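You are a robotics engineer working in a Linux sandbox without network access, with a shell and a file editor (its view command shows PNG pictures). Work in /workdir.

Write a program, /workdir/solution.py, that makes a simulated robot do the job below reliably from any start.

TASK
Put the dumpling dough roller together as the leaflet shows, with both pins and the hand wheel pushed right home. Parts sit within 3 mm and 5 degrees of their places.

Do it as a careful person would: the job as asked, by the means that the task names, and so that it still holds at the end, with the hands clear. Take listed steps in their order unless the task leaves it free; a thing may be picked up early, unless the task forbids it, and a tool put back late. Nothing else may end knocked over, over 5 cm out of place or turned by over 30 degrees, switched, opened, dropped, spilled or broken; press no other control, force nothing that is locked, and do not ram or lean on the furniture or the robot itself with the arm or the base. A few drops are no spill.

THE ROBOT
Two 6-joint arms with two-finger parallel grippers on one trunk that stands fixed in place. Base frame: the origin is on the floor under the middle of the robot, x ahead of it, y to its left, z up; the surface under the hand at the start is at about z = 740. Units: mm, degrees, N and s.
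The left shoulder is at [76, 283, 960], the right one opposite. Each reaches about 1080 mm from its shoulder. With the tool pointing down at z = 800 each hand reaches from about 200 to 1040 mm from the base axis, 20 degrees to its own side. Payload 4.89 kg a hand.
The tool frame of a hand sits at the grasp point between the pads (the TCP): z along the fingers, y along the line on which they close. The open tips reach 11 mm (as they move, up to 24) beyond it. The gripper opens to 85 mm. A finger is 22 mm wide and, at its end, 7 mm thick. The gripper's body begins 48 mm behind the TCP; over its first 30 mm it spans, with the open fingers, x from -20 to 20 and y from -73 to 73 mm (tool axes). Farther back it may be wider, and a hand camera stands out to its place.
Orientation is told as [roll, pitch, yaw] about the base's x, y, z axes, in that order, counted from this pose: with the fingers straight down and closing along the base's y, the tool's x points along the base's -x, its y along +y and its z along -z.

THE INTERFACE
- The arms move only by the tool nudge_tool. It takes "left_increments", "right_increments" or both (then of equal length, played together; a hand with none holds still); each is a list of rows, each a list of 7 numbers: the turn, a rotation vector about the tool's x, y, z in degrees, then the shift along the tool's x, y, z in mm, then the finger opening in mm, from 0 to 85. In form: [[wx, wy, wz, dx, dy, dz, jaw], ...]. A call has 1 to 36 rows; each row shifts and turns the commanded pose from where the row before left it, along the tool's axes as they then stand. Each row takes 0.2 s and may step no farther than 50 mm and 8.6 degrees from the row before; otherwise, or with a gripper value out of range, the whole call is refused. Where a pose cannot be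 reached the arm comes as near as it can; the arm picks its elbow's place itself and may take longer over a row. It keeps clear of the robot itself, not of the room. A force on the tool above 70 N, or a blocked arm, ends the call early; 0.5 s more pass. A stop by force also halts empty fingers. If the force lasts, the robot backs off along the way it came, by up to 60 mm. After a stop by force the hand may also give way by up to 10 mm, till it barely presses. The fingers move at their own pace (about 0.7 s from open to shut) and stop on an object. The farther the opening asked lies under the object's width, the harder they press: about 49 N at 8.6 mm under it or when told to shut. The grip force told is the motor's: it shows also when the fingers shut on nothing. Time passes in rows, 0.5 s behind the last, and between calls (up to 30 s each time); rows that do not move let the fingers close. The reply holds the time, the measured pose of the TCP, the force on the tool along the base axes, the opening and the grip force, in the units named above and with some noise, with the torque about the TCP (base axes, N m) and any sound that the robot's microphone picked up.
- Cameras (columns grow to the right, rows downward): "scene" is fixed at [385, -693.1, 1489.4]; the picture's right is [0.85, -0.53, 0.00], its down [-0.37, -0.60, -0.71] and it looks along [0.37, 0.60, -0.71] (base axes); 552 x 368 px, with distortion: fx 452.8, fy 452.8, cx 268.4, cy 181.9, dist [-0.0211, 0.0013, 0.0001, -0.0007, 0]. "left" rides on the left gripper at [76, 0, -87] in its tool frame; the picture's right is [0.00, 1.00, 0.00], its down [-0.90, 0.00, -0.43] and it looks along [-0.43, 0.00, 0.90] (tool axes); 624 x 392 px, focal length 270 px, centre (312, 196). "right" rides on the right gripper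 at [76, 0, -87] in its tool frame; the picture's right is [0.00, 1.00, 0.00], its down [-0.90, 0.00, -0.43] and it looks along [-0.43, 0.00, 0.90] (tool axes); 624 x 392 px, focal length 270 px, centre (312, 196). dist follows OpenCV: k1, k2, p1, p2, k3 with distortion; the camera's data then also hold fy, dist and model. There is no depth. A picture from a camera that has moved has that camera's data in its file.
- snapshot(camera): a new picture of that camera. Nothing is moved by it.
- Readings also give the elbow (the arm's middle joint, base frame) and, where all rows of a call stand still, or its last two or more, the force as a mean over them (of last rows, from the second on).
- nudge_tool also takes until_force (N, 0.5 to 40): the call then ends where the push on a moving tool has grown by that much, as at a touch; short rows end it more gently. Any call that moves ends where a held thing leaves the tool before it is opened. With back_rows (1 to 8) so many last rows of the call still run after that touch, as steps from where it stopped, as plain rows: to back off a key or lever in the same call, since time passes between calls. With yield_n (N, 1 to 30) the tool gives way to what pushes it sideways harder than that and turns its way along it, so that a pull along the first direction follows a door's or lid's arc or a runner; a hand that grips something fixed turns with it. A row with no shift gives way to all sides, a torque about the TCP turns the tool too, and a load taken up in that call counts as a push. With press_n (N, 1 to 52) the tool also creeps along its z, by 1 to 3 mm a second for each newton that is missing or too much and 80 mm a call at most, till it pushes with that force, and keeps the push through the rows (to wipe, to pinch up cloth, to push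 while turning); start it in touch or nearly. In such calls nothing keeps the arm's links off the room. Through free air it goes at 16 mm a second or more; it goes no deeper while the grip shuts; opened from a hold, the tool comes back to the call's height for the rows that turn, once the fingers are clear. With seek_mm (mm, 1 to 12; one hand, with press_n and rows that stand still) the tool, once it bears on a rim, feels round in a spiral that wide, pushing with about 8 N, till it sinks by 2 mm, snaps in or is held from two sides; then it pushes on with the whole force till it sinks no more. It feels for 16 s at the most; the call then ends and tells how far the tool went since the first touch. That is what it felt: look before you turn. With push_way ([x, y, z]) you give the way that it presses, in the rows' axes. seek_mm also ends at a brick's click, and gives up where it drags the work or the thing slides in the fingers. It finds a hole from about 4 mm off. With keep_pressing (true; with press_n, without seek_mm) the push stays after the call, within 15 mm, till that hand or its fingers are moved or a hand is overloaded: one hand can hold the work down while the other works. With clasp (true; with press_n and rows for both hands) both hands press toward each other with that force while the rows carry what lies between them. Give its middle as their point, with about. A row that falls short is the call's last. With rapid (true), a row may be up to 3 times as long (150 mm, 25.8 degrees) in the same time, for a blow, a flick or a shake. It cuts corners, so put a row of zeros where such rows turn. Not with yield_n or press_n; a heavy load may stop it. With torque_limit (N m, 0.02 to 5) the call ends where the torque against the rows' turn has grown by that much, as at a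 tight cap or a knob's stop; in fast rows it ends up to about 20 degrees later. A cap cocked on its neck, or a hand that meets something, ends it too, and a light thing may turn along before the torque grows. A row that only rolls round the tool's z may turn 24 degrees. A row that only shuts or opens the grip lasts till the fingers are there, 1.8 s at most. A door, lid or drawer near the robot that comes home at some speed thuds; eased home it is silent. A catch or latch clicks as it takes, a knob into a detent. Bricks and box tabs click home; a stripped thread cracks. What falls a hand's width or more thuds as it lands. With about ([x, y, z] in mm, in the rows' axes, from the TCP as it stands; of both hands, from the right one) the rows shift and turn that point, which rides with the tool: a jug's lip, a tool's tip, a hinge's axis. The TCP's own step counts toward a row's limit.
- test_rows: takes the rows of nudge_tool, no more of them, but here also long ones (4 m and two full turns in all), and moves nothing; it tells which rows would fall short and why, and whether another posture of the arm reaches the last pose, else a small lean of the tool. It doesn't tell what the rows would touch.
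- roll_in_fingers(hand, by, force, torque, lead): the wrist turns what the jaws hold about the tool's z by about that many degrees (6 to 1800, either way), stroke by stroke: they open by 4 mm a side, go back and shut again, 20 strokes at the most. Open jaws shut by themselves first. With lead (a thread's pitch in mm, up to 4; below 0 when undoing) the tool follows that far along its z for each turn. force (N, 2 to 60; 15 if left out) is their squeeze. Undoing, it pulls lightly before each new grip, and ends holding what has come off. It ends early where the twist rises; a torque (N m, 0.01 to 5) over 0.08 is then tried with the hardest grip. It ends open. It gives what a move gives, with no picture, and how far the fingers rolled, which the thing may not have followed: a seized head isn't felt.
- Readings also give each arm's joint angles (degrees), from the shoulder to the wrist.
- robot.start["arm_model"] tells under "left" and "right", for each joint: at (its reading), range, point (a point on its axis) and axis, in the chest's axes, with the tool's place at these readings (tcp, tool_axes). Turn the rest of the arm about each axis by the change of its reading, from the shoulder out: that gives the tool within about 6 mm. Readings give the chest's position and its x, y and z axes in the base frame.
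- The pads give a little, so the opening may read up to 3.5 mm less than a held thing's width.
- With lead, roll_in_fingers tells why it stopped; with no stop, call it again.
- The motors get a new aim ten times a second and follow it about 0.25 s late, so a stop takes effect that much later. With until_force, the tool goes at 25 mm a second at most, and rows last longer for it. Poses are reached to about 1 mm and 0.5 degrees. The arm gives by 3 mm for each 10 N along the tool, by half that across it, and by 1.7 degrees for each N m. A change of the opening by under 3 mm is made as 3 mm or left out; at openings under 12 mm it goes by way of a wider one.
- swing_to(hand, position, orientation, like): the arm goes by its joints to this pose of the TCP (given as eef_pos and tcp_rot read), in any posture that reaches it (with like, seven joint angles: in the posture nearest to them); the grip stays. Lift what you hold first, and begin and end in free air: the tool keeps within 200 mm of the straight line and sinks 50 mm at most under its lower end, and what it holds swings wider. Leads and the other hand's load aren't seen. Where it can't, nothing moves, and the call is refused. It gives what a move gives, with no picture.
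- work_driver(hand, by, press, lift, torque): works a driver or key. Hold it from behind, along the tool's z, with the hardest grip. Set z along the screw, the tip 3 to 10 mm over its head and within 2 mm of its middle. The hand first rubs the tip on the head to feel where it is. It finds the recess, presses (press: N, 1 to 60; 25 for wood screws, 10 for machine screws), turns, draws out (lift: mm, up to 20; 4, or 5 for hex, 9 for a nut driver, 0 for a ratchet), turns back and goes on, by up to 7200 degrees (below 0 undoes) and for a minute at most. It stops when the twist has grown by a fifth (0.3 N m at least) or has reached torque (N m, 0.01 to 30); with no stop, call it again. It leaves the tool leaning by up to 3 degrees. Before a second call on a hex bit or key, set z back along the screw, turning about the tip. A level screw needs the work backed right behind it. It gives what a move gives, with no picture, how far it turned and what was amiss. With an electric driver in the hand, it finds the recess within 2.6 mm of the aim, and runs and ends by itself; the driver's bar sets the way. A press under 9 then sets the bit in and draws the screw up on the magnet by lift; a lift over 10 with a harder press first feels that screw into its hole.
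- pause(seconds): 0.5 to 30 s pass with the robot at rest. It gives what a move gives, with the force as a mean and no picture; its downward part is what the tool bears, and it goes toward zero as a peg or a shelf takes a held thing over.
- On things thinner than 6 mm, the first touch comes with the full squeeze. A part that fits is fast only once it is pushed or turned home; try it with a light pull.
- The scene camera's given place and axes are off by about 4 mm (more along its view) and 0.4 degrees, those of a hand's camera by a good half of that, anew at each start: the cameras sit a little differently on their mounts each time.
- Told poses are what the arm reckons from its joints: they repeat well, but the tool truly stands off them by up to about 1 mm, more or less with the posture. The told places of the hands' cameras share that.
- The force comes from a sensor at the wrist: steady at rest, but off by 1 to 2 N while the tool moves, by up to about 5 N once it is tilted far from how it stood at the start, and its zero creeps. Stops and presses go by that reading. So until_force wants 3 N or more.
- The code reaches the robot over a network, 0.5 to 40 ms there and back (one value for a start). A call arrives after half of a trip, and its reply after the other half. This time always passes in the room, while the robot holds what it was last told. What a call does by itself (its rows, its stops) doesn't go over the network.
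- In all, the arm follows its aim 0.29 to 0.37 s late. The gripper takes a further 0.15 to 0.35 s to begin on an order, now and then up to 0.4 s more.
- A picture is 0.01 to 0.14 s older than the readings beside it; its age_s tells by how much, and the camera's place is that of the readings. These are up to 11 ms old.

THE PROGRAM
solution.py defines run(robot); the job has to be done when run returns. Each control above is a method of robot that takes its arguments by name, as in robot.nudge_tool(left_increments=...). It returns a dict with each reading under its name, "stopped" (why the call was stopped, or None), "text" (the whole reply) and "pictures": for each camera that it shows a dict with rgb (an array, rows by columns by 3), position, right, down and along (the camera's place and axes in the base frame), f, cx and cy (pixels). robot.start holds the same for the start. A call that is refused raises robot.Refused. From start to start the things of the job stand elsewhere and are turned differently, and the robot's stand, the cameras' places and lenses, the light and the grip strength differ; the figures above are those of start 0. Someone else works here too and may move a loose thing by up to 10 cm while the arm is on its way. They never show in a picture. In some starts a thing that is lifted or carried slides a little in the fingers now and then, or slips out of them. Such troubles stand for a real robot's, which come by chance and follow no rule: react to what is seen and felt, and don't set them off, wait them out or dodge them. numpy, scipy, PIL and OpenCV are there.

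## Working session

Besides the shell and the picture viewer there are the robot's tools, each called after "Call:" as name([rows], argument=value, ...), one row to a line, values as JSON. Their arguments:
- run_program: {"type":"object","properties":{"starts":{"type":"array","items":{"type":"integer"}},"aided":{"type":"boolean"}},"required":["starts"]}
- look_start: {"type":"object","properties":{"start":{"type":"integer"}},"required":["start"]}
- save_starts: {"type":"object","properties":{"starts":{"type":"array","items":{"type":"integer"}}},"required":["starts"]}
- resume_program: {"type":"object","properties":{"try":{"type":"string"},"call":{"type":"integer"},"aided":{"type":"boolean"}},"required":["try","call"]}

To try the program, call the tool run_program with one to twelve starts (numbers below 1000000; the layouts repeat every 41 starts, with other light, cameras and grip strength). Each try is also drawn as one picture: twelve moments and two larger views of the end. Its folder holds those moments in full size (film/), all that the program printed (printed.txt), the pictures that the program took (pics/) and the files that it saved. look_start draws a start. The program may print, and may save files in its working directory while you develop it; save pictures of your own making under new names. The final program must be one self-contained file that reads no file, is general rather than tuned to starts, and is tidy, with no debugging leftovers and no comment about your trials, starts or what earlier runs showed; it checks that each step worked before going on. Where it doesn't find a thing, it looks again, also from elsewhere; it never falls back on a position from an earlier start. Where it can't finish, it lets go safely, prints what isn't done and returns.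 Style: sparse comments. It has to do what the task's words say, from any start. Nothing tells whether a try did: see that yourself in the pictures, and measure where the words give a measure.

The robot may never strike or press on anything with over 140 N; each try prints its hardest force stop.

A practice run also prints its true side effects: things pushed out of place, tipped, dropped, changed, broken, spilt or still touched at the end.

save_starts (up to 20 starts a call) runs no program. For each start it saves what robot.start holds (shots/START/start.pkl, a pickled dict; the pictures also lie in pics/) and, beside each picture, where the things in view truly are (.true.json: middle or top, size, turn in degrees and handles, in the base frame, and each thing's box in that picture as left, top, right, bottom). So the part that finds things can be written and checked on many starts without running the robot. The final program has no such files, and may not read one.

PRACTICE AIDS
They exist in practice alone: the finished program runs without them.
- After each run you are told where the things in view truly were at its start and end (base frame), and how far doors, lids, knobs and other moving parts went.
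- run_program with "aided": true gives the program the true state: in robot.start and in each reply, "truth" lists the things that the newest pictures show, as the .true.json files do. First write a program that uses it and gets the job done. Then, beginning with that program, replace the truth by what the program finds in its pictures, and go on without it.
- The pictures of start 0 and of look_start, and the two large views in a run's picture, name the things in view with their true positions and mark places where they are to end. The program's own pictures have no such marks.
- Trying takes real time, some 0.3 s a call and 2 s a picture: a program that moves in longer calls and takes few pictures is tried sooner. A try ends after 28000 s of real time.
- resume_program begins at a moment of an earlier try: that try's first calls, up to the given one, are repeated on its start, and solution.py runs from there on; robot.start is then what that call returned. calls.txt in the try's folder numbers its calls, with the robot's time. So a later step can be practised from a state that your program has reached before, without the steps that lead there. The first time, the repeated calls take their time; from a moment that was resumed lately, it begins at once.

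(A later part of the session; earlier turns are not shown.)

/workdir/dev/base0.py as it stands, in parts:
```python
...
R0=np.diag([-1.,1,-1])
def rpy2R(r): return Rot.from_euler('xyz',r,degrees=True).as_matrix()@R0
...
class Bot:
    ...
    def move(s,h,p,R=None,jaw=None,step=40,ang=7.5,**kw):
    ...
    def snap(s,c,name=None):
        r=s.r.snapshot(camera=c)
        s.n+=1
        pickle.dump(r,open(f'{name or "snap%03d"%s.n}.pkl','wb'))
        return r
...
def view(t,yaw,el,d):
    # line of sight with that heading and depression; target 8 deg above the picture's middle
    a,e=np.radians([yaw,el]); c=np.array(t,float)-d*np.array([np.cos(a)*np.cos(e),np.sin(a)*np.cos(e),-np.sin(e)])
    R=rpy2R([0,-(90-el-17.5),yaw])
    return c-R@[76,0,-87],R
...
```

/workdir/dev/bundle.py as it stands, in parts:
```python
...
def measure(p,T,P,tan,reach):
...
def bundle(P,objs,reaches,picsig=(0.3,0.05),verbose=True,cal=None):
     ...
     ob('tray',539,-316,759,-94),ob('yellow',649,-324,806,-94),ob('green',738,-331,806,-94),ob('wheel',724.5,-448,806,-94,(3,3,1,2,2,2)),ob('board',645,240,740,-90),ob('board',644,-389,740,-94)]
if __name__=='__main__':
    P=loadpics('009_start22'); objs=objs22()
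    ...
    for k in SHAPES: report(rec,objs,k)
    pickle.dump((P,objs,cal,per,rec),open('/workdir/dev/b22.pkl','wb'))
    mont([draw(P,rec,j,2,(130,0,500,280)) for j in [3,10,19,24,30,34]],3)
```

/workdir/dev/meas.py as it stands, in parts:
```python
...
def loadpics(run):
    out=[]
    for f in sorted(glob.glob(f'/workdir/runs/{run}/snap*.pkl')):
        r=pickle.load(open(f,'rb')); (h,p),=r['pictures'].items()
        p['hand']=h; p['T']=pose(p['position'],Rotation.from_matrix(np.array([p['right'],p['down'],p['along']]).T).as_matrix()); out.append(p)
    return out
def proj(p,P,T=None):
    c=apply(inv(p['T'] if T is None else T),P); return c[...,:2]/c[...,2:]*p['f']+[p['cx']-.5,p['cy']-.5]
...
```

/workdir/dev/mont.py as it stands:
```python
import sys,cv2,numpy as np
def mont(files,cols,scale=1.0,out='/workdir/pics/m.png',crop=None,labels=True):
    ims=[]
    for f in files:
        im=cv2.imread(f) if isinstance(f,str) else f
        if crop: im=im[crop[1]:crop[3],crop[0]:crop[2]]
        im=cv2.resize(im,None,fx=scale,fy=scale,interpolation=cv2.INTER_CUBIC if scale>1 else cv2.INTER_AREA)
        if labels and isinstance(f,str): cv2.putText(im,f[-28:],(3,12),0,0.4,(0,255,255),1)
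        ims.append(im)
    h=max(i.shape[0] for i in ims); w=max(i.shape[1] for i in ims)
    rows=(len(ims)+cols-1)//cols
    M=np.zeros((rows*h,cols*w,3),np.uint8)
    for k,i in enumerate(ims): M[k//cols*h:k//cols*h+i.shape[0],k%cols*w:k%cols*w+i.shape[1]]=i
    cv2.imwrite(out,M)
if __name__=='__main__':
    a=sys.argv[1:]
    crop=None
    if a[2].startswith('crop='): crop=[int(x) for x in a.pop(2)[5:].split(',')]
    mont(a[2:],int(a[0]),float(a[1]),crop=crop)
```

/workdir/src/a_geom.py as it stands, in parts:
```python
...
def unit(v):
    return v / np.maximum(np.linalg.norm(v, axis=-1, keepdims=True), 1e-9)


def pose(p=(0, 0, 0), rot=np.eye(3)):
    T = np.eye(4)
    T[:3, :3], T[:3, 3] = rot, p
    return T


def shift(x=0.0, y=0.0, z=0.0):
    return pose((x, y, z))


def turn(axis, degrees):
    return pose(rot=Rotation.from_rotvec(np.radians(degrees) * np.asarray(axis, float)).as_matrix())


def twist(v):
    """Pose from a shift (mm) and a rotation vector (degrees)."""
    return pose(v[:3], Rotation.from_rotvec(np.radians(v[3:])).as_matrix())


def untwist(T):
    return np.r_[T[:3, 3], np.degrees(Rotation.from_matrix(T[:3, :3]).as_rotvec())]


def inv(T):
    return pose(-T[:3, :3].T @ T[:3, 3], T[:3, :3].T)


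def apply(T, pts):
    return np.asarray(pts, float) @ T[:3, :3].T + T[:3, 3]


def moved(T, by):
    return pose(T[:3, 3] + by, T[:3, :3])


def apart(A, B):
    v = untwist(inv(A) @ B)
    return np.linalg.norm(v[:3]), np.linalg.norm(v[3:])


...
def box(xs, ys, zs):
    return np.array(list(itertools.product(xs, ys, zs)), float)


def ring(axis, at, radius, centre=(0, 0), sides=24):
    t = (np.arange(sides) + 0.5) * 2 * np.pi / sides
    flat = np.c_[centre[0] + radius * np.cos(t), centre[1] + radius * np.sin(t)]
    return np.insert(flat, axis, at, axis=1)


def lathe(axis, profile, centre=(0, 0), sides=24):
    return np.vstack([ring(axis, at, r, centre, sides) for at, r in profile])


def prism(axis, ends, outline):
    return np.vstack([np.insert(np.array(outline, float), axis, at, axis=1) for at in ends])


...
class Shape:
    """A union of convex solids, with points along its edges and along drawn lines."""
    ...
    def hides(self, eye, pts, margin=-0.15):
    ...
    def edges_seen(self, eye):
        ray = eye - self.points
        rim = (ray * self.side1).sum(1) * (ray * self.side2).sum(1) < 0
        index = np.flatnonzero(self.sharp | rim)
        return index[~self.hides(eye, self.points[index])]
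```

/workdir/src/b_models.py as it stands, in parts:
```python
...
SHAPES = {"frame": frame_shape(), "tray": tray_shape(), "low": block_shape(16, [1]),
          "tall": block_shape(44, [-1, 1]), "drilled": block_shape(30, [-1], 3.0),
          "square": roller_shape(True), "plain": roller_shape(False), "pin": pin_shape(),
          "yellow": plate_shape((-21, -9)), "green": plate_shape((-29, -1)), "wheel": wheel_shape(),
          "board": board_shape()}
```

View /workdir/pics/m.png

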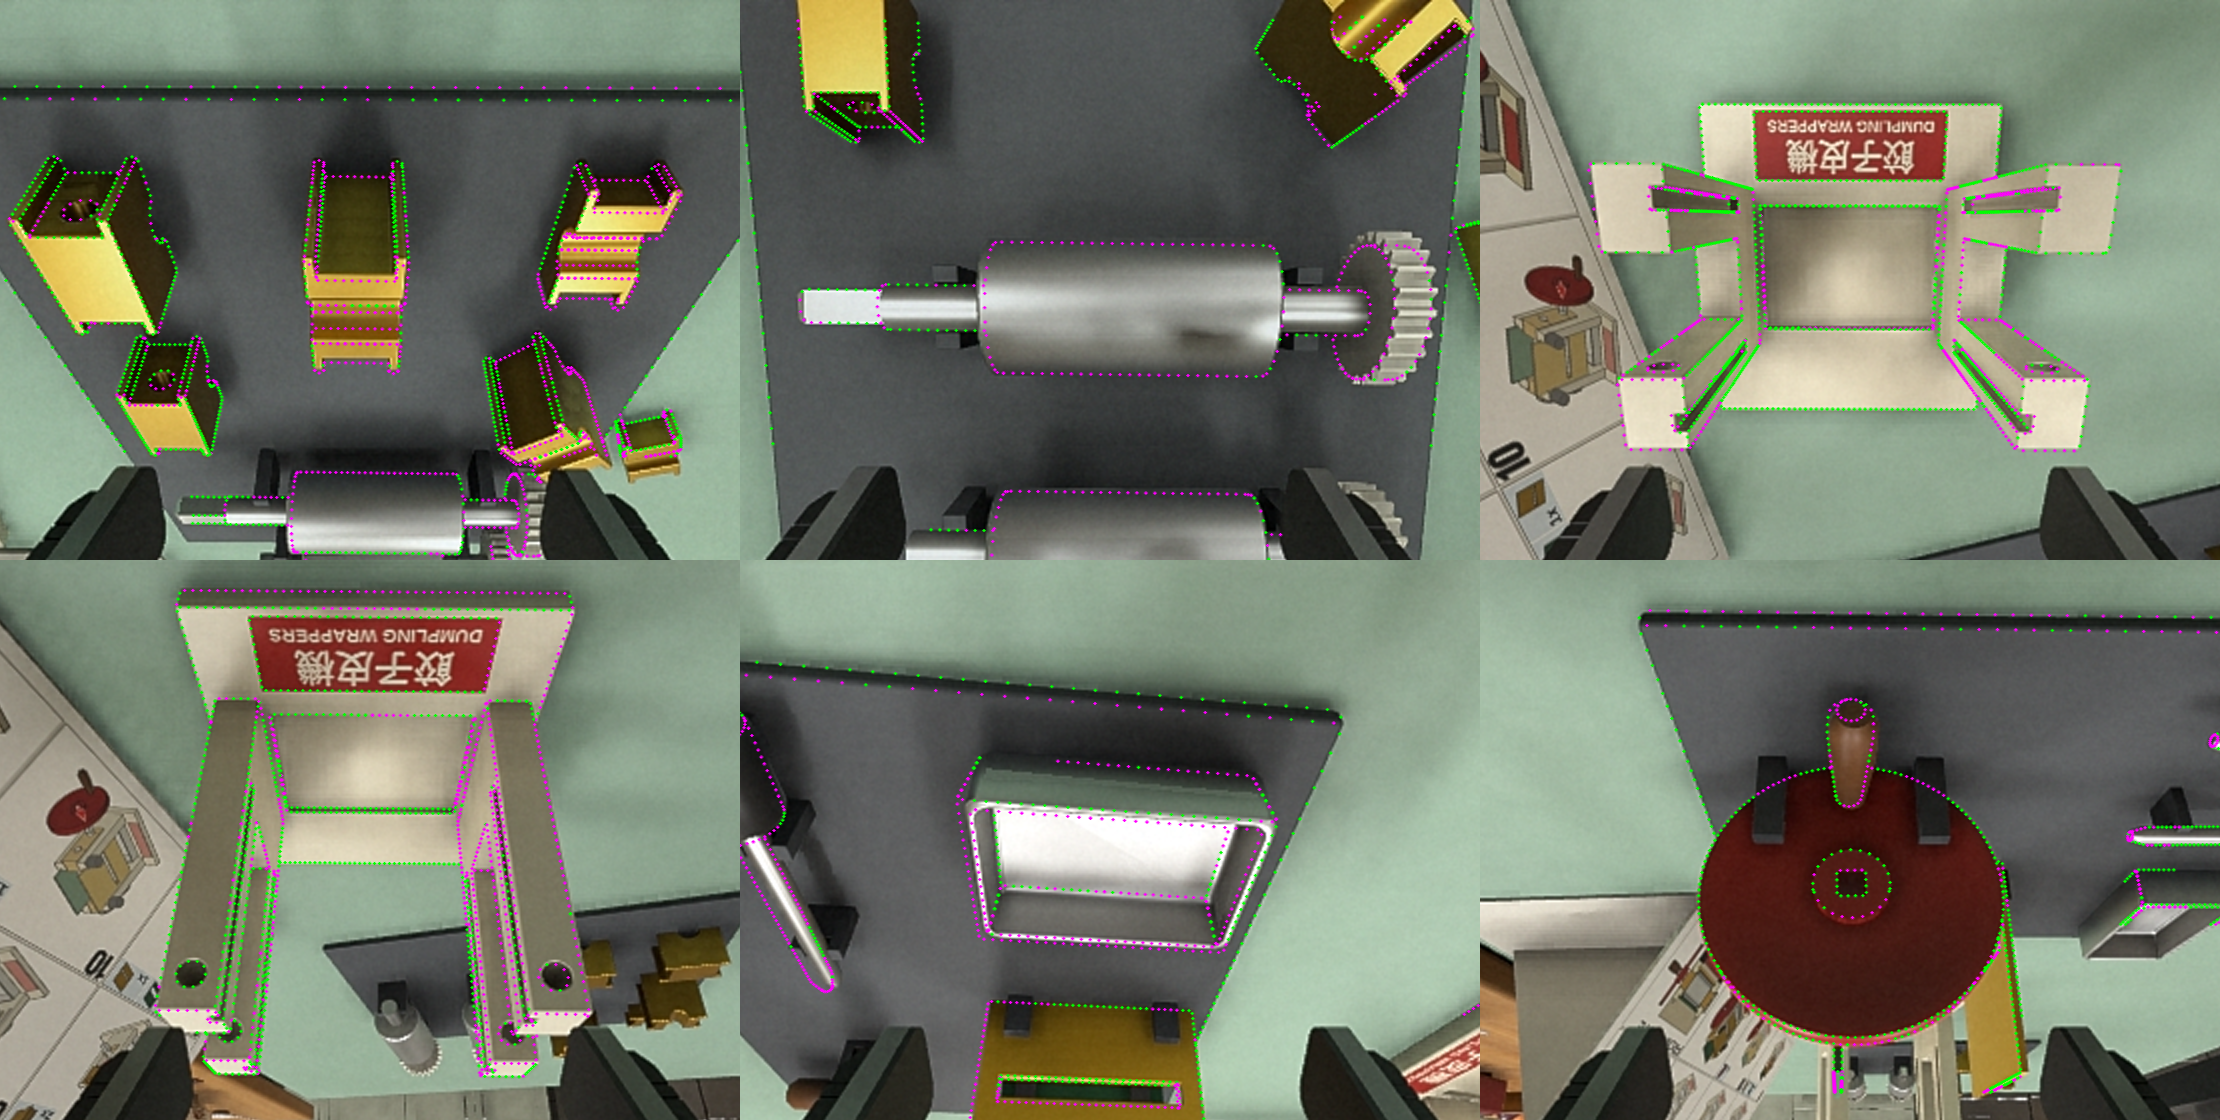

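```bash
cd /workdir; cat > dev/shapefit.py <<'E'
import os; os.environ['OMP_NUM_THREADS']='1'
exec(open('/workdir/dev/bundle.py').read().split("if __name__")[0])
P,objs,cal,per,rec=pickle.load(open('/workdir/dev/b22.pkl','rb'))
keys={}; D={}
def sample_keys(kind,p,t):
    rad={'square':0,'plain':0,'pin':1,'wheel':0}.get(kind); e={}
    E=np.eye(3); g='blk' if kind in('low','tall','drilled') else 'rol' if kind in('square','plain') else kind
    if rad is not None:
        r=p.copy(); r[rad]=0; tag=''
        if kind=='wheel' and np.linalg.norm(r+44*Z)<9: r=r+44*Z; tag='h'; e[(g,'handle z',0)]=Z
        sq=(kind=='square' and p[0]>76.01) or (kind=='wheel' and tag=='' and np.linalg.norm(r)<9)
        if abs(t[rad])<.01: e[(g,'ax',round(p[rad],1))]=E[rad]
        if sq:
            for a in (1,2):
                if abs(t[a])<.2: e[(g,'sq%d'%a,round(abs(p[a]),1))]=E[a]*np.sign(p[a])
        else: e[(g,'r'+tag,round(np.linalg.norm(r)))]=unit(r)
    elif (kind=='frame' and np.hypot(abs(p[0])-56,p[2]-135)<4.9) or (kind=='drilled' and np.hypot(p[0],p[2]-3)<4.9 and abs(abs(p[1])-16)<.01):
        c=np.array([56*np.sign(p[0]),p[1],135]) if kind=='frame' else np.array([0,p[1],3])
        e[(g,'hole r',0)]=unit(p-c); e[(g,'hole z',0)]=Z
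        if kind=='frame': e[(g,'hole x',0)]=X*np.sign(p[0])
    elif abs(t).max()>.98:
        for a in range(3):
            if abs(t[a])<.2 and not(kind=='tray' and abs(t[2])>.9): e[(g if a<2 else kind,'xyz'[a],round(abs(p[a]) if a<2 else p[a],1))]=E[a]*(np.sign(p[a]) if a<2 else 1)
    return e
for kind,S in SHAPES.items():
    D[kind]=[sample_keys(kind,p,t) for p,t in zip(S.points,S.tangents)]
    for e in D[kind]:
        for k in e: keys.setdefault(k,len(keys))
for kind in D:
    M=np.zeros((len(D[kind]),3,len(keys)),'f')
    for i,e in enumerate(D[kind]):
        for k,v in e.items(): M[i,:,keys[k]]=v
    D[kind]=M
no=len(objs); N0=6*(no+2+len(P)); N=N0+len(keys)+2; xs=np.zeros(len(keys)); df=np.zeros(2)
for reach in [4,4,3,3,3,2.5,2.5,2.5,2,2,2,2]:
    H=np.zeros((N,N)); b=np.zeros(N); res=[]; rec=[]
    for j,p in enumerate(P):
        hh=int(p['hand']=='right'); p['f']=270.5+df[hh]
        T=p['T']@cal[p['hand']]@per[j]; eye=T[:3,3]; p['Tc']=T
        for i,o in enumerate(objs):
            S=SHAPES[o[0]]; idx=S.edges_seen(apply(inv(o[1]),eye)); L=S.points[idx]+D[o[0]][idx]@xs; W=apply(o[1],L)
            uv=proj(p,W,T); z=apply(inv(T),W)[:,2]
            ok=(z>40)&(z<330)&(uv[:,0]>8)&(uv[:,0]<616)&(uv[:,1]>8)&((uv[:,1]<228)|((abs(uv[:,0]-312)<88)&(uv[:,1]<360)))
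            for o2 in objs:
                if o2 is not o and ok.any(): ok[ok]=~SHAPES[o2[0]].hides(apply(inv(o2[1]),eye),apply(inv(o2[1]),W[ok]))
            if ok.sum()<10: continue
            idx=idx[ok]; W=W[ok]; L=L[ok]
            off,w,g,uv,n=measure(p,T,W,S.tangents[idx]@o[1][:3,:3].T,reach)
            res.append(off[w>.9])
            w=w/(1+(off/max(reach/3,0.5))**2)/0.5**2/3
            J=np.zeros((len(W),N)); gl=g@o[1][:3,:3]; J[:,6*i:6*i+6]=np.c_[gl,np.radians(np.cross(L,gl))]
            gc=g@T[:3,:3]; Jc=-np.c_[gc,np.radians(np.cross(apply(inv(T),W),gc))]
            k=no+hh; J[:,6*k:6*k+6]=Jc; k=no+2+j; J[:,6*k:6*k+6]=Jc
            J[:,N0:-2]=np.einsum('ni,nik->nk',gl,D[o[0]][idx]); J[:,-2+hh]=((uv-[311.5,195.5])*n).sum(1)/270.5
            c=np.flatnonzero(J.any(0)); Jn=J[:,c]
            H[np.ix_(c,c)]+=Jn.T@(Jn*w[:,None]); b[c]+=Jn.T@(w*off); rec.append((j,i,idx,off,w,gl,uv,n))
    def prior(k,cur,sig):
        s=1/np.array(sig,float)**2; H[6*k:6*k+6,6*k:6*k+6]+=np.diag(s); b[6*k:6*k+6]-=s*cur
    for i,o in enumerate(objs): prior(i,untwist(inv(o[2])@o[1]),o[3])
    for k,h in enumerate(HANDS): prior(no+k,untwist(cal[h]),[3]*3+[.3]*3)
    for j in range(len(P)): prior(no+2+j,untwist(per[j]),[.5]*3+[.07]*3)
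    i=np.arange(N0,N); sg=np.r_[np.ones(len(keys))*.7,2,2]; H[i,i]+=1/sg**2; b[i]-=np.r_[xs,df]/sg**2
    x=np.linalg.solve(H,b); xs+=x[N0:-2]; df+=x[-2:]; x=x[:N0].reshape(-1,6)
    for i,o in enumerate(objs): o[1]=o[1]@twist(x[i])
    for k,h in enumerate(HANDS): cal[h]=cal[h]@twist(x[no+k])
    for j in range(len(P)): per[j]=per[j]@twist(x[no+2+j])
    print(reach,np.median(abs(np.concatenate(res))).round(3),df,end=' | ')
print()
for h in HANDS: print(h,untwist(cal[h]))
for o in objs: print(o[0],untwist(o[1]))
print('per',np.std([untwist(q) for q in per],0))
sd=np.sqrt(np.diag(np.linalg.inv(H)))[N0:]
for g,it in itertools.groupby(sorted(keys),lambda k:k[0]): print(g,'; '.join(f'{k[1]} {k[2]:g}{xs[keys[k]]+0:+.2f}' for k in it if sd[keys[k]]<.45))
pickle.dump((P,objs,cal,per,rec),open('/workdir/dev/b22b.pkl','wb'))
E
time python3 dev/shapefit.py
```

```text
4 0.553 [0.36 0.09] | 4 0.389 [0.44 0.11] | 3 0.324 [0.39 0.1 ] | 3 0.284 [0.31 0.08] | 3 0.263 [0.17 0.13] | 2.5 0.241 [0.05 0.13] | 2.5 0.232 [-0.01  0.12] | 2.5 0.229 [-0.02  0.11] | 2 0.221 [-0.07  0.1 ] | 2 0.216 [-0.06  0.08] | 2 0.215 [-0.05  0.07] | 2 0.215 [-0.01  0.07] | 
left [ 2.3   2.63 -0.71 -0.12  0.01 -0.24]
right [-2.68  2.16 -2.3   0.07 -0.04 -0.12]
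frame [709.4  -65.71 740.01  -0.     0.06 -16.04]
low [526.7  315.91 754.81   0.03  -0.24 -90.11]
tall [526.69 240.79 768.71  -0.11   0.18 -90.09]
drilled [526.67 165.6  762.19  -0.09   0.33 -90.09]
drilled [601.75 165.64 762.12   0.27   0.15 -89.93]
low [663.74 390.59 747.77  -0.12   0.15 -65.14]
tall [599.78 315.87 768.72   0.    -0.06 133.09]
square [679.91 249.4  775.71   0.21  -0.34 -90.04]
plain [760.04 249.28 775.59   0.07   0.07 -90.  ]
pin [ 543.81 -422.65  767.52    0.88   -0.94  -95.3 ]
pin [ 539.14 -480.63  767.82    0.97   -1.04  -95.33]
tray [ 538.48 -316.75  759.19   -0.1     0.38  -94.46]
yellow [ 648.27 -324.77  805.96   -0.02    0.05  -94.51]
green [ 738.08 -331.92  805.87   -0.08    0.06  -94.56]
wheel [ 723.7  -449.72  806.19    0.17   -0.11  -94.54]
board [644.67 240.74 740.14   0.     0.12 -90.  ]
board [ 643.17 -389.68  739.82   -0.12    0.02  -94.5 ]
per [0.32 0.33 0.29 0.03 0.03 0.03]
blk hole r 0+0.12; hole z 0+0.78; x 9.8+0.10; x 12.5-0.14; y 2.3-0.43; y 6.1+1.65; y 7.5+0.09; y 16-0.19; y 21-0.28
board x 125-0.07; y 155-0.07; z 0+0.82; z 7-1.06
drilled z -15-0.03; z -10.6-0.87; z -7.9-0.13; z 15-0.66
frame hole r 0+0.01; hole x 0+0.29; hole z 0-0.24; x 44-1.04; x 45+0.00; x 47+0.33; x 51-0.09; x 65+0.05; x 70+0.03; y 17-0.25; y 27.3-0.08; y 30.5+0.05; y 32.7+0.29; y 38-0.11; y 42+0.27; y 72-0.05; y 75+0.01; z 0-0.13; z 7+0.49; z 10+1.17; z 50-0.18; z 56-0.59; z 147-0.45
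green x 40+1.18; x 50-0.23; y 2-0.14; z -59+0.03; z -29-0.56; z -1+0.16; z 59-0.32
low z -8+0.46; z 0.9+0.48; z 3.6+3.85; z 8-0.23
pin ax -54.5+0.08; ax -28-0.84; ax 54.5-0.10; r 2-2.42; r 3-0.10; r 4-0.97; r 12-0.65
rol ax -81-0.62; ax -71-0.31; ax -41+0.02; ax 41+1.13; ax 71-0.21; ax 76-1.07; ax 101-0.00; r 5-0.06; r 6+0.00; r 7-0.01; r 20+1.02; sq1 3.5+0.23; sq1 5+0.15; sq2 3.5+0.17; sq2 5-0.06
tall z -22+0.47; z -14.9+0.33; z 14.9-0.16; z 17.6-0.01; z 22-0.05
tray x 37.4+0.29; x 39.5+1.49; x 40+1.46; x 42.5-1.50; y 23.9+0.65; y 26+0.66; y 26.5+1.34; y 29-0.44; z -12+0.54; z -9+2.73; z 12-1.04
wheel ax -10-0.44; ax -6+1.53; ax 6+1.42; ax 10+0.49; ax 52-0.48; handle z 0+1.00; r 15+0.18; r 59-0.45; r 60+0.35; rh 5+0.74; rh 6+0.48; rh 7+0.96; rh 8+0.80; sq1 5.6-0.17; sq2 5.6-0.32
yellow x 40+1.20; x 50-0.27; y 2-0.07; z -59+0.30; z -21+0.51; z -9-0.72; z 59-0.30
real	0m22.886s
user	0m21.622s
sys	0m0.898s
```

```bash
cd /workdir; cat src/a_geom.py dev/base0.py > solution.py; cat >> solution.py <<'E'
def run(robot):
    b=Bot(robot); h='right'
    def go(T,jaw=None,**k): return b.move(h,T[:3,3],T[:3,:3],jaw,**k)
    def jaw(w,n=5):
        b.jaw[h]=w; b.last=robot.nudge_tool(right_increments=[[0,0,0,0,0,0,w]]*n); print('jaw',b.last['right_width'],b.last['right_gripper_force'],b.last['right_wrist_force'],b.last['right_torque'])
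    D=pose(rot=R0)
    b.move('left',[450,450,1100])
    F=shift(709.4,-65.7,740)@turn(Z,-16.04)
    G=shift(56.2,-27.4,133)@turn(Z,90)@D
    go(moved(F@G,[0,0,120]),45); go(F@G,step=20); jaw(0)
    go(moved(F@G,[0,0,12]),step=4); jaw(0)
    b.snap('scene')
    F2=shift(520,-30,740)@turn(Z,-16.04)
    go(moved(F2@G,[0,0,12]),step=15); jaw(0)
    F2=shift(520,-30,740)@turn(Z,-90)
    for t in (-40,-65,-90): go(moved(shift(520,-30,740)@turn(Z,t)@G,[0,0,12]),ang=4)
    jaw(0)
    go(moved(F2@G,[0,0,0]),step=3); jaw(0); jaw(45)
    go(moved(F2@G,[0,0,120]))
    for v in [((520,-30,870),0,80,170),((520,-30,870),40,60,170)]:
        b.move(h,*view(*v)); b.snap(h)
E
```

```text
(no output)
```

Call:
run_program(starts=[22])

```text
start 22: the program ran to its end; ended at 35 s after 21 calls; force stops 1, the hardest at 79 N; side effects: none; picture: runs/010_start22/film.png
truly, at the start (base frame, mm): dough roller frame middle [710.0, -66.0, 813.0], turned -16.0 degrees; low bearing block middle [527.0, 315.0, 755.0], turned -90.0 degrees; tall bearing block middle [527.0, 240.0, 769.0], turned -90.0 degrees; drilled bearing block middle [527.0, 165.0, 762.0], turned -90.0 degrees; locking pin middle [544.0, -421.0, 767.0], turned -94.0 degrees; low bearing block middle [664.0, 390.0, 748.0], turned -65.0 degrees; tall bearing block middle [600.0, 315.0, 769.0], turned 133.0 degrees; drilled bearing block middle [602.0, 165.0, 762.0], turned -90.0 degrees; locking pin middle [540.0, -479.0, 767.0], turned -94.0 degrees; square-ended roller shaft middle [680.0, 239.0, 776.0], turned -90.0 degrees; plain roller shaft middle [760.0, 254.0, 776.0], turned -90.0 degrees; red hand wheel middle [723.0, -469.0, 806.0], turned -94.0 degrees; flour tray middle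 [539.0, -316.0, 759.0], turned -94.0 degrees; yellow guard plate middle [649.0, -324.0, 806.0], turned -94.0 degrees; green outlet plate middle [738.0, -331.0, 806.0], turned -94.0 degrees; grey parts board middle [645.0, 240.0, 758.0], turned -90.0 degrees
truly, at the end (base frame, mm): dough roller frame middle [675.0, -60.0, 813.0], turned -18.0 degrees; low bearing block middle [527.0, 315.0, 755.0], turned -90.0 degrees; tall bearing block middle [527.0, 240.0, 769.0], turned -90.0 degrees; drilled bearing block middle [527.0, 165.0, 762.0], turned -90.0 degrees; locking pin middle [544.0, -421.0, 767.0], turned -94.0 degrees; low bearing block middle [664.0, 390.0, 748.0], turned -65.0 degrees; tall bearing block middle [600.0, 315.0, 769.0], turned 133.0 degrees; drilled bearing block middle [602.0, 165.0, 762.0], turned -90.0 degrees; locking pin middle [540.0, -479.0, 767.0], turned -94.0 degrees; square-ended roller shaft middle [680.0, 239.0, 776.0], turned -90.0 degrees; plain roller shaft middle [760.0, 254.0, 776.0], turned -90.0 degrees; red hand wheel middle [723.0, -469.0, 806.0], turned -94.0 degrees; flour tray middle [539.0, -316.0, 759.0], turned -94.0 degrees; yellow guard plate middle [649.0, -324.0, 806.0], turned -94.0 degrees; green outlet plate middle [738.0, -331.0, 806.0], turned -94.0 degrees; grey parts board middle [645.0, 240.0, 758.0], turned -90.0 degrees
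move left [ 450.  450. 1100.] err [-0.5 -0.1  0.4] [ 0.1 -0.1 -0.1] [0.0, 0.2, -0.2] [-24.5, -17.0, 0.0, 110.5, 93.6, 89.9, -24.5]
move right [ 755.8 -107.6  993. ] err [ 0.2  0.1 -0.2] [-0.2 -0.2 -0.2] [-0.7, 0.5, -0.2] [14.0, 38.3, 0.0, 60.3, 98.5, 89.7, -60.2]
move right [ 755.8 -107.6  873. ] err [ 0.1 -0.6  0.2] [0.1 0.1 0.3] [0.6, 0.8, 0.6] [14.1, 43.1, 0.0, 70.2, 113.3, 90.1, -59.6]
jaw 17.8 38.6 [2.1, 0.6, 0.7] [-0.18, -0.14, 0.04]
move right [ 755.8 -107.6  885. ] err [ -0.9  -0.6 -10.2] [-0.   0.1  0.2] [1.7, -1.8, -18.4] [14.1, 42.9, 0.0, 70.3, 113.1, 90.1, -59.7]
jaw 17.8 38.9 [2.1, -1.7, -18.4] [-0.01, -0.21, -0.22]
move right [566.4 -71.9 885. ] err [10.7  8.1 43.2] [ 6.2 -2.3 -0.5] [14.9, 17.5, 60.1] [22.9, 21.0, 0.0, 99.6, 126.8, 92.0, -51.7]
jaw 44.4 39.0 [15.4, 16.5, 60.2] [-0.18, -2.19, 0.17]
stopped stopped in row 3 (right hand): the force on the tool passed its limit at 79 N (the readings are from after the stop); the commanded pose is now the measured one
move right [545.4 -87.1 885. ] err [27.9 23.5 43.3] [  5.6  -3.1 -23. ] [5.5, 4.2, 13.0] [23.4, 20.8, 0.0, 99.8, 126.4, 92.5, -49.7]
stopped stopped in row 9 (right hand): the held thing left the tool; the commanded pose is now the measured one
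move right [518.9 -92.5 885. ] err [22.8 11.2 16.5] [  1.3  -1.8 -19.2] [0.5, 0.6, 0.5] [22.3, 19.5, 0.0, 104.8, 126.3, 90.9, -21.9]
move right [492.6 -86.2 885. ] err [-0.3 -0.3 -0.1] [-0.1 -0.   0.1] [1.2, -0.3, -0.3] [23.4, 16.4, 0.0, 111.5, 127.9, 89.9, 23.5]
jaw 0.0 31.5 [1.0, -0.3, -0.1] [0.04, 0.13, 0.0]
move right [492.6 -86.2 873. ] err [ 0.1  0.  -0.2] [0. 0. 0.] [-0.1, 0.3, 0.0] [23.4, 17.6, 0.0, 112.2, 129.7, 90.0, 23.5]
jaw 0.0 30.9 [-0.2, 0.3, 0.1] [-0.04, -0.02, 0.02]
jaw 44.8 0.1 [0.3, 0.4, 0.1] [-0.06, 0.05, 0.0]
move right [492.6 -86.2 993. ] err [-0.1  0.  -0.1] [-0.1  0.   0. ] [0.3, -0.2, 0.1] [23.4, 8.8, 0.0, 102.9, 111.8, 89.9, 23.5]
move right [554.5 -30.  941.2] err [-0.1  0.2 -0.9] [0.3 0.  0.1] [0.2, 1.5, 0.3] [24.9, 25.2, 0.0, 87.6, 105.9, 87.1, 24.7]
move right [526.2 -24.8 948.7] err [ 0.1 -0.5  1.1] [ 0.1 -0.2  0. ] [0.5, 0.0, -0.4] [26.4, 15.0, 0.0, 106.7, 134.1, 87.1, -13.3]
```

```bash
cd /workdir; python3 dev/mont.py 4 0.7 runs/010_start22/film/*.png; python3 -c "
import cv2; print(cv2.imread('runs/010_start22/film/00_0s.png').shape)"
```

```text
(400, 640, 3)
```

View /workdir/pics/m.png

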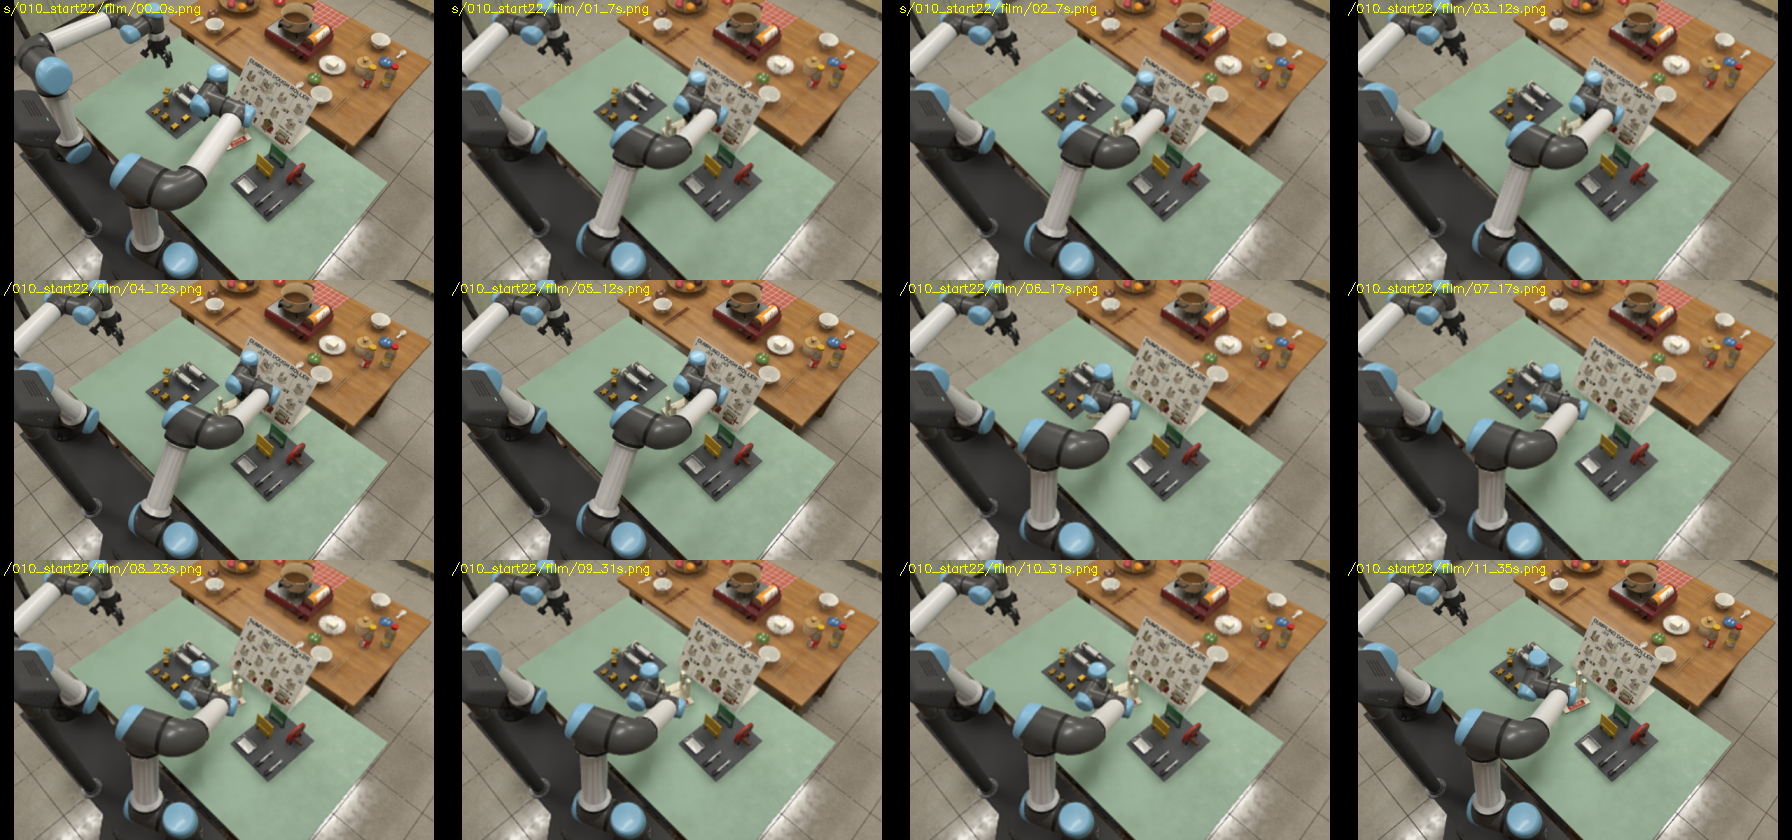

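```bash
cd /workdir; cat src/a_geom.py dev/base0.py > solution.py; cat >> solution.py <<'E'
def run(robot):
    b=Bot(robot); h='right'
    def go(T,jaw=None,**k): return b.move(h,T[:3,3],T[:3,:3],jaw,**k)
    def nud(rows):
        r=b.last=robot.nudge_tool(right_increments=rows); print(r['right_eef_pos'],r['right_tcp_rot'],r['right_width'],r['right_gripper_force'],r['right_wrist_force'],r['right_torque'],r['stopped'])
    D=pose(rot=R0)
    b.move('left',[450,450,1100])
    F=shift(709.4,-65.7,740)@turn(Z,-16.04)
    G=shift(56.2,0,128)@turn(Z,180)@D
    G=shift(56.2,0,128)@turn(Z,0)@D
    go(moved(F@G,[0,0,120]),85); go(F@G,step=20); nud([[0]*7]*5)
    for i in range(12):
        nud([[0,0,0,0,0,-2.5,0]]*2+[[0]*7]*2)
        if i in (5,11): b.snap('scene'); b.snap('right')
    for i in range(4): nud([[0,0,0,0,0,3,0]]*5+[[0]*7]*2)
    nud([[0]*6+[85]]*4); b.jaw[h]=85
    go(moved(F@G,[0,0,120]))
E
```

```text
(no output)
```

Call:
run_program(starts=[22])

```text
start 22: the program ran to its end; ended at 38 s after 26 calls; force stops 0; side effects: none; picture: runs/011_start22/film.png
truly, at the start (base frame, mm): dough roller frame middle [710.0, -66.0, 813.0], turned -16.0 degrees; low bearing block middle [527.0, 315.0, 755.0], turned -90.0 degrees; tall bearing block middle [527.0, 240.0, 769.0], turned -90.0 degrees; drilled bearing block middle [527.0, 165.0, 762.0], turned -90.0 degrees; locking pin middle [544.0, -421.0, 767.0], turned -94.0 degrees; low bearing block middle [664.0, 390.0, 748.0], turned -65.0 degrees; tall bearing block middle [600.0, 315.0, 769.0], turned 133.0 degrees; drilled bearing block middle [602.0, 165.0, 762.0], turned -90.0 degrees; locking pin middle [540.0, -479.0, 767.0], turned -94.0 degrees; square-ended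 roller shaft middle [680.0, 239.0, 776.0], turned -90.0 degrees; plain roller shaft middle [760.0, 254.0, 776.0], turned -90.0 degrees; red hand wheel middle [723.0, -469.0, 806.0], turned -94.0 degrees; flour tray middle [539.0, -316.0, 759.0], turned -94.0 degrees; yellow guard plate middle [649.0, -324.0, 806.0], turned -94.0 degrees; green outlet plate middle [738.0, -331.0, 806.0], turned -94.0 degrees; grey parts board middle [645.0, 240.0, 758.0], turned -90.0 degrees
truly, at the end (base frame, mm): dough roller frame middle [742.0, -74.0, 813.0], turned -16.0 degrees; low bearing block middle [527.0, 315.0, 755.0], turned -90.0 degrees; tall bearing block middle [527.0, 240.0, 769.0], turned -90.0 degrees; drilled bearing block middle [527.0, 165.0, 762.0], turned -90.0 degrees; locking pin middle [544.0, -421.0, 767.0], turned -94.0 degrees; low bearing block middle [664.0, 390.0, 748.0], turned -65.0 degrees; tall bearing block middle [600.0, 315.0, 769.0], turned 133.0 degrees; drilled bearing block middle [602.0, 165.0, 762.0], turned -90.0 degrees; locking pin middle [540.0, -479.0, 767.0], turned -94.0 degrees; square-ended roller shaft middle [680.0, 239.0, 776.0], turned -90.0 degrees; plain roller shaft middle [760.0, 254.0, 776.0], turned -90.0 degrees; red hand wheel middle [723.0, -469.0, 806.0], turned -94.0 degrees; flour tray middle [539.0, -316.0, 759.0], turned -94.0 degrees; yellow guard plate middle [649.0, -324.0, 806.0], turned -94.0 degrees; green outlet plate middle [738.0, -331.0, 806.0], turned -94.0 degrees; leaflet middle [925.0, -128.0, 873.0], turned -91.0 degrees
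move left [ 450.  450. 1100.] err [-0.3 -0.1 -0.1] [ 0.2 -0.1  0. ] [0.1, -0.1, 0.0] [-24.6, -17.0, 0.0, 110.6, 93.7, 89.8, -24.5]
move right [763.4 -81.2 988. ] err [0.5 0.1 0. ] [ 0.1 -0.1 -0.1] [0.2, 0.3, 0.2] [15.9, 41.3, 0.0, 55.9, 97.2, 90.1, 31.7]
move right [763.4 -81.2 868. ] err [-0.5  0.2  0.9] [ 0.1 -0.1 -0.1] [0.9, -0.2, -0.3] [15.9, 45.8, 0.0, 65.9, 111.8, 90.1, 31.7]
[763.0, -81.7, 868.6] [-0.1, -0.1, -16.2] 75.9 39.2 [0.1, -4.5, -0.3] [0.52, -0.1, 0.26] None
[763.0, -81.7, 868.8] [0.0, 0.1, -16.2] 75.9 39.3 [3.2, -1.4, -8.2] [-0.72, 0.31, -0.04] None
[762.7, -82.0, 869.5] [-0.1, 0.3, -16.2] 75.9 39.2 [3.7, -0.5, -18.2] [-0.21, -0.02, 0.05] None
[761.2, -81.1, 871.8] [0.0, 0.4, -16.0] 75.9 39.0 [-2.8, -0.1, -24.9] [0.08, 0.08, 0.09] None
[760.3, -80.3, 875.6] [-0.1, 0.6, -16.0] 75.9 38.6 [-4.2, 1.6, -27.2] [-0.02, 0.15, 0.09] None
[759.9, -80.1, 880.5] [-0.2, 0.6, -15.9] 75.9 38.1 [-3.9, 0.9, -26.8] [-0.08, 0.2, 0.1] None
[760.3, -80.4, 885.0] [-0.1, 0.6, -16.1] 75.9 38.5 [-3.8, 1.5, -27.7] [0.02, 0.18, -0.01] None
[760.7, -80.6, 889.9] [-0.1, 0.5, -16.2] 75.9 38.5 [-3.9, 1.9, -27.4] [-0.08, 0.04, -0.03] None
[760.3, -80.1, 895.0] [-0.1, 0.5, -16.0] 75.9 38.7 [-3.1, 0.1, -28.0] [0.1, 0.13, 0.05] None
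[760.8, -80.3, 899.7] [-0.1, 0.5, -16.0] 75.9 39.2 [-3.4, 0.4, -28.2] [-0.03, 0.03, 0.06] None
[761.1, -80.5, 905.0] [-0.1, 0.4, -15.9] 75.9 39.1 [-3.0, 0.7, -29.6] [-0.1, -0.01, 0.12] None
[761.8, -81.1, 910.7] [0.0, 0.3, -16.1] 75.9 38.8 [-3.0, 1.1, -30.8] [-0.06, -0.06, 0.02] None
[762.5, -81.0, 916.0] [0.0, 0.1, -16.0] 75.9 39.2 [-2.6, 0.4, -29.9] [-0.1, -0.15, 0.04] None
[767.2, -82.4, 914.1] [0.2, -0.8, -16.1] 75.9 38.4 [6.9, -2.2, -11.1] [0.18, -0.35, 0.17] None
[772.2, -84.1, 910.9] [0.4, -1.6, -16.2] 75.9 39.0 [18.5, -5.4, 10.2] [-0.34, -0.04, 0.04] None
[773.0, -84.2, 894.2] [0.6, -1.8, -16.3] 75.9 39.1 [20.8, -7.0, 6.2] [0.3, -0.38, 0.17] None
[763.1, -81.3, 869.4] [0.1, -0.1, -16.1] 38.5 2.0 [0.5, 0.0, -0.2] [0.0, 0.09, -0.01] stopped in row 7 (right hand): the held thing left the tool; the commanded pose is now the measured one
[763.3, -81.2, 869.5] [0.1, -0.1, -16.1] 85.0 0.0 [-0.1, 0.3, -0.1] [-0.05, 0.0, -0.01] None
move right [763.4 -81.2 988. ] err [ 0.2 -0.1 -0.2] [-0.2 -0.2  0.1] [-0.5, -0.2, 0.5] [15.8, 41.1, 0.0, 56.3, 97.6, 89.9, 32.0]
```

```bash
cd /workdir
cat > src/c_kin.py <<'E'


# ---------------------------------------------------------------- arms and hands

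UPPER_ARM, FOREARM, WRIST_SIDE, WRIST_STEP, WRIST_TO_TCP = 425.0, 392.2, 134.0, 100.0, 242.0
JOINT_LOW = np.array([-100.0, -45, 8, 20, 22, -168])
JOINT_HIGH = np.array([100.0, 105, 155, 215, 158, 168])
DOWN = pose(rot=np.diag([-1.0, 1, -1]))
CAMERA = pose((76, 0, -87), Rotation.from_matrix([[0, -0.9026, -0.4305], [1, 0, 0], [0, -0.4305, 0.9026]]).as_matrix())


class Chain:
    """Closed-form kinematics of one arm, elbow up. Joint angles are in degrees."""

    def __init__(self, base):
        self.base, self.side = np.array(base, float), np.sign(base[1])

    def joints(self, T):
        """Joint angles for a pose or a stack of poses; NaN out of reach."""
        x, z = T[..., :3, 0], T[..., :3, 2]
        w = T[..., :3, 3] - WRIST_TO_TCP * z - self.base
        with np.errstate(invalid="ignore"):
            yaw = np.arctan2(w[..., 1], w[..., 0]) + np.arcsin(self.side * WRIST_SIDE / np.hypot(w[..., 0], w[..., 1]))
            out = np.stack([np.cos(yaw), np.sin(yaw), 0 * yaw], -1)
            across = np.cross(Z, out)
            step = unit(np.cross(z, across))
            w = w - WRIST_STEP * step
            r, h = (w * out).sum(-1), w[..., 2]
            elbow = np.arccos((r * r + h * h - UPPER_ARM ** 2 - FOREARM ** 2) / (2 * UPPER_ARM * FOREARM))
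            lift = np.arctan2(r, h) - np.arctan2(FOREARM * np.sin(elbow), UPPER_ARM + FOREARM * np.cos(elbow))
            pitch = lift + elbow + np.arctan2(step[..., 2], (step * out).sum(-1))
            swivel = np.arccos(-self.side * (z * across).sum(-1))
        roll = self.side * np.arctan2((np.cross(step, x) * z).sum(-1), -(step * x).sum(-1))
        return np.degrees(np.stack([-self.side * yaw, lift, elbow, pitch, swivel, roll], -1))

    def links(self, q):
        """The elbow, the two wrist points and the tool pose."""
        yaw, lift, elbow, pitch, swivel, roll = np.radians(q)
        out = np.array([np.cos(yaw), -self.side * np.sin(yaw), 0])
        across = np.cross(Z, out)
        a = self.base + UPPER_ARM * (np.sin(lift) * out + np.cos(lift) * Z)
        b = a + FOREARM * (np.sin(lift + elbow) * out + np.cos(lift + elbow) * Z)
        step = np.cos(pitch - lift - elbow) * out + np.sin(pitch - lift - elbow) * Z
        c = b - self.side * WRIST_SIDE * across
        z = np.sin(swivel) * np.cross(across, step) - self.side * np.cos(swivel) * across
        x = -np.cos(roll) * step + self.side * np.sin(roll) * np.cross(z, step)
        return a, b, c, pose(c + WRIST_STEP * step + WRIST_TO_TCP * z, np.c_[x, np.cross(z, x), z])

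    def tool(self, q):
        return self.links(q)[3]

    def balls(self, q):
        """Centres and radii of balls that cover the forearm and the wrist."""
        a, b, c, T = self.links(q)
        wrist = apply(T, (0, 0, -WRIST_TO_TCP))
        centres = np.vstack([np.linspace(a, b, 8), np.linspace(b + 0.25 * (b - c), c, 4),
                             np.linspace(c + 0.3 * (c - wrist), wrist, 4), apply(T, [(0, 0, -200), (0, 0, -270)])])
        return centres, np.r_[np.full(8, 55.0), np.full(10, 50.0)]

    def strain(self, T):
        """A cost that grows toward the ends of the joint ranges and is infinite beyond them."""
        q = self.joints(T)
        slack = np.nan_to_num(np.minimum(q - JOINT_LOW, JOINT_HIGH - q), nan=-1.0)
        cost = (np.clip(1 - slack / [10, 10, 25, 15, 20, 12], 0, 1) ** 2).sum(-1) * 2
        return np.where((slack > 0).all(-1), cost, np.inf)


def tip_reach(opening):
    """How far the finger tips stand beyond the TCP."""
    return np.sqrt(56.0 ** 2 - (opening / 2 - 7) ** 2) - 32.2


def hand_shape(opening, built={}):
    opening = int(round(np.clip(opening, 0, 85)))
    if opening not in built:
        y, tip = opening / 2, tip_reach(opening)
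        corner = np.interp(opening, (0, 25, 58, 85), (61, 66, 69, 71)), np.interp(opening, (0, 25, 85), (-60, -66, -86))
        solids = [prism(0, (-16, 16), [(s * a, b) for s in (-1, 1) for a, b in ((19, -48), (43, -78), (38, -100))]),
                  lathe(2, [(-99, 38), (-200, 38)], sides=12), box((-55, -29), (-16, 16), (-121, -84)),
                  apply(CAMERA, box((-13, 13), (-14, 14), (-26, -1))),
                  prism(1, (-5, 5), [(36, -116), (36, -127), (72, -111), (68, -102)])]
        for s in (-1, 1):
            solids.append(box((-11, 11), (s * y, s * (y + 7.3)), (tip - 37.5, tip)))
            solids.append(box((-8, 8), (s * (y + 7.3), s * (y + 14)), (tip - 42, tip - 6.5)))
            joints = [(y + 5.7, tip - 46), (13.2, -78)]
            solids.append(np.vstack([ring(0, x, 6.2, (s * a, b), 8) for x in (-19.5, 19.5) for a, b in joints]))
            outer = [(y + 6, tip - 41), (y + 30, tip - 43), (y + 33, tip - 50), corner, (corner[0] - 3, corner[1] - 9), (38, -90)]
            solids.append(prism(0, (-14, 14), [(s * a, b) for a, b in outer]))
        built[opening] = Shape(solids, spacing=6.0)
    return built[opening]
E
python3 - <<'E'
exec(open('/workdir/dev/meas.py').read())
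exec(open('/workdir/src/c_kin.py').read())
exec(open('/workdir/dev/base0.py').read())
import re
C={'left':Chain((60,420,960)),'right':Chain((60,-420,960))}
for f in ['runs/008_start36/state001.pkl','runs/008_start36/state013.pkl','shots/5/start.pkl','shots/1/start.pkl']:
    s=pickle.load(open(f,'rb'))
    for h in C:
        T=pose(s[h+'_eef_pos'],rpy2R(s[h+'_tcp_rot'])); q=C[h].joints(T)
        print(h,q,q-np.delete(s[h+'_joint angles'],2),np.round(apart(C[h].tool(q),T),3))
T=pose([757.3,42.7,1000],rpy2R([0,-30,-45])); print(C['left'].joints(T),[14.0, 30.6, 0.0, 83.8, 141.1, 75.0, -27.5])
# overlay of the hand model
ims=[]
for n,hh in [(1,'right'),(5,'right'),(9,'right'),(9,'left'),(5,'left'),(11,'left')]:
    p=loadpics('008_start36')[n-1+(hh=='left')]; s=pickle.load(open('runs/008_start36/state%03d.pkl'%n,'rb'))
    T=pose(s['left_eef_pos'],rpy2R(s['left_tcp_rot'])); S=hand_shape(s['left_width'])
    if hh=='left': T=p['T']@inv(CAMERA)
    im=cv2.resize((255*(p['rgb'][...,::-1]/255.)**.6).astype(np.uint8),None,fx=2,fy=2,interpolation=cv2.INTER_CUBIC)
    for so in S.solids:
        if apply(inv(p['T'])@T,so)[:,2].min()<5: continue
        cv2.polylines(im,[cv2.convexHull((proj(p,apply(T,so))*2+.5).astype(np.int32))],True,(0,255,255),1)
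    ims.append(im[60:600,324:924] if hh=='right' else im[400:,24:624])
mont(ims,3)
E
```

```text
left [ 24.67  10.69 107.57 118.16  89.96  24.67] [-0.03 -0.01 -0.03 -0.04  0.06  0.07] [0. 0.]
right [  3.7    2.27 124.57 134.68  24.95 -81.51] [-0.   -0.03  0.07  0.08  0.05  0.09] [0. 0.]
left [ 24.65  10.51 107.69 118.29  90.04 114.55] [-0.05  0.01 -0.01 -0.01 -0.06 -0.05] [0. 0.]
right [  3.7    2.27 124.57 134.68  24.95 -81.51] [-0.   -0.03  0.07  0.08  0.05  0.09] [0. 0.]
left [-12.04   6.39  89.28  95.67  90.   -12.04] [-0.04 -0.01 -0.02 -0.03  0.   -0.04] [0. 0.]
right [ 18.27   9.83  90.35 100.19  90.    18.27] [-0.03  0.03  0.05 -0.01  0.   -0.03] [0. 0.]
left [-23.7   -0.1   94.3   94.11  90.04 -23.7 ] [ 0.    0.    0.   -0.09  0.04  0.  ] [0. 0.]
right [ 19.63  11.54  90.17 101.71  90.    19.63] [ 0.03 -0.06  0.07  0.01  0.    0.03] [0. 0.]
[ 14.09  30.68  83.45 140.48  75.12 -27.4 ] [14.0, 30.6, 0.0, 83.8, 141.1, 75.0, -27.5]
```

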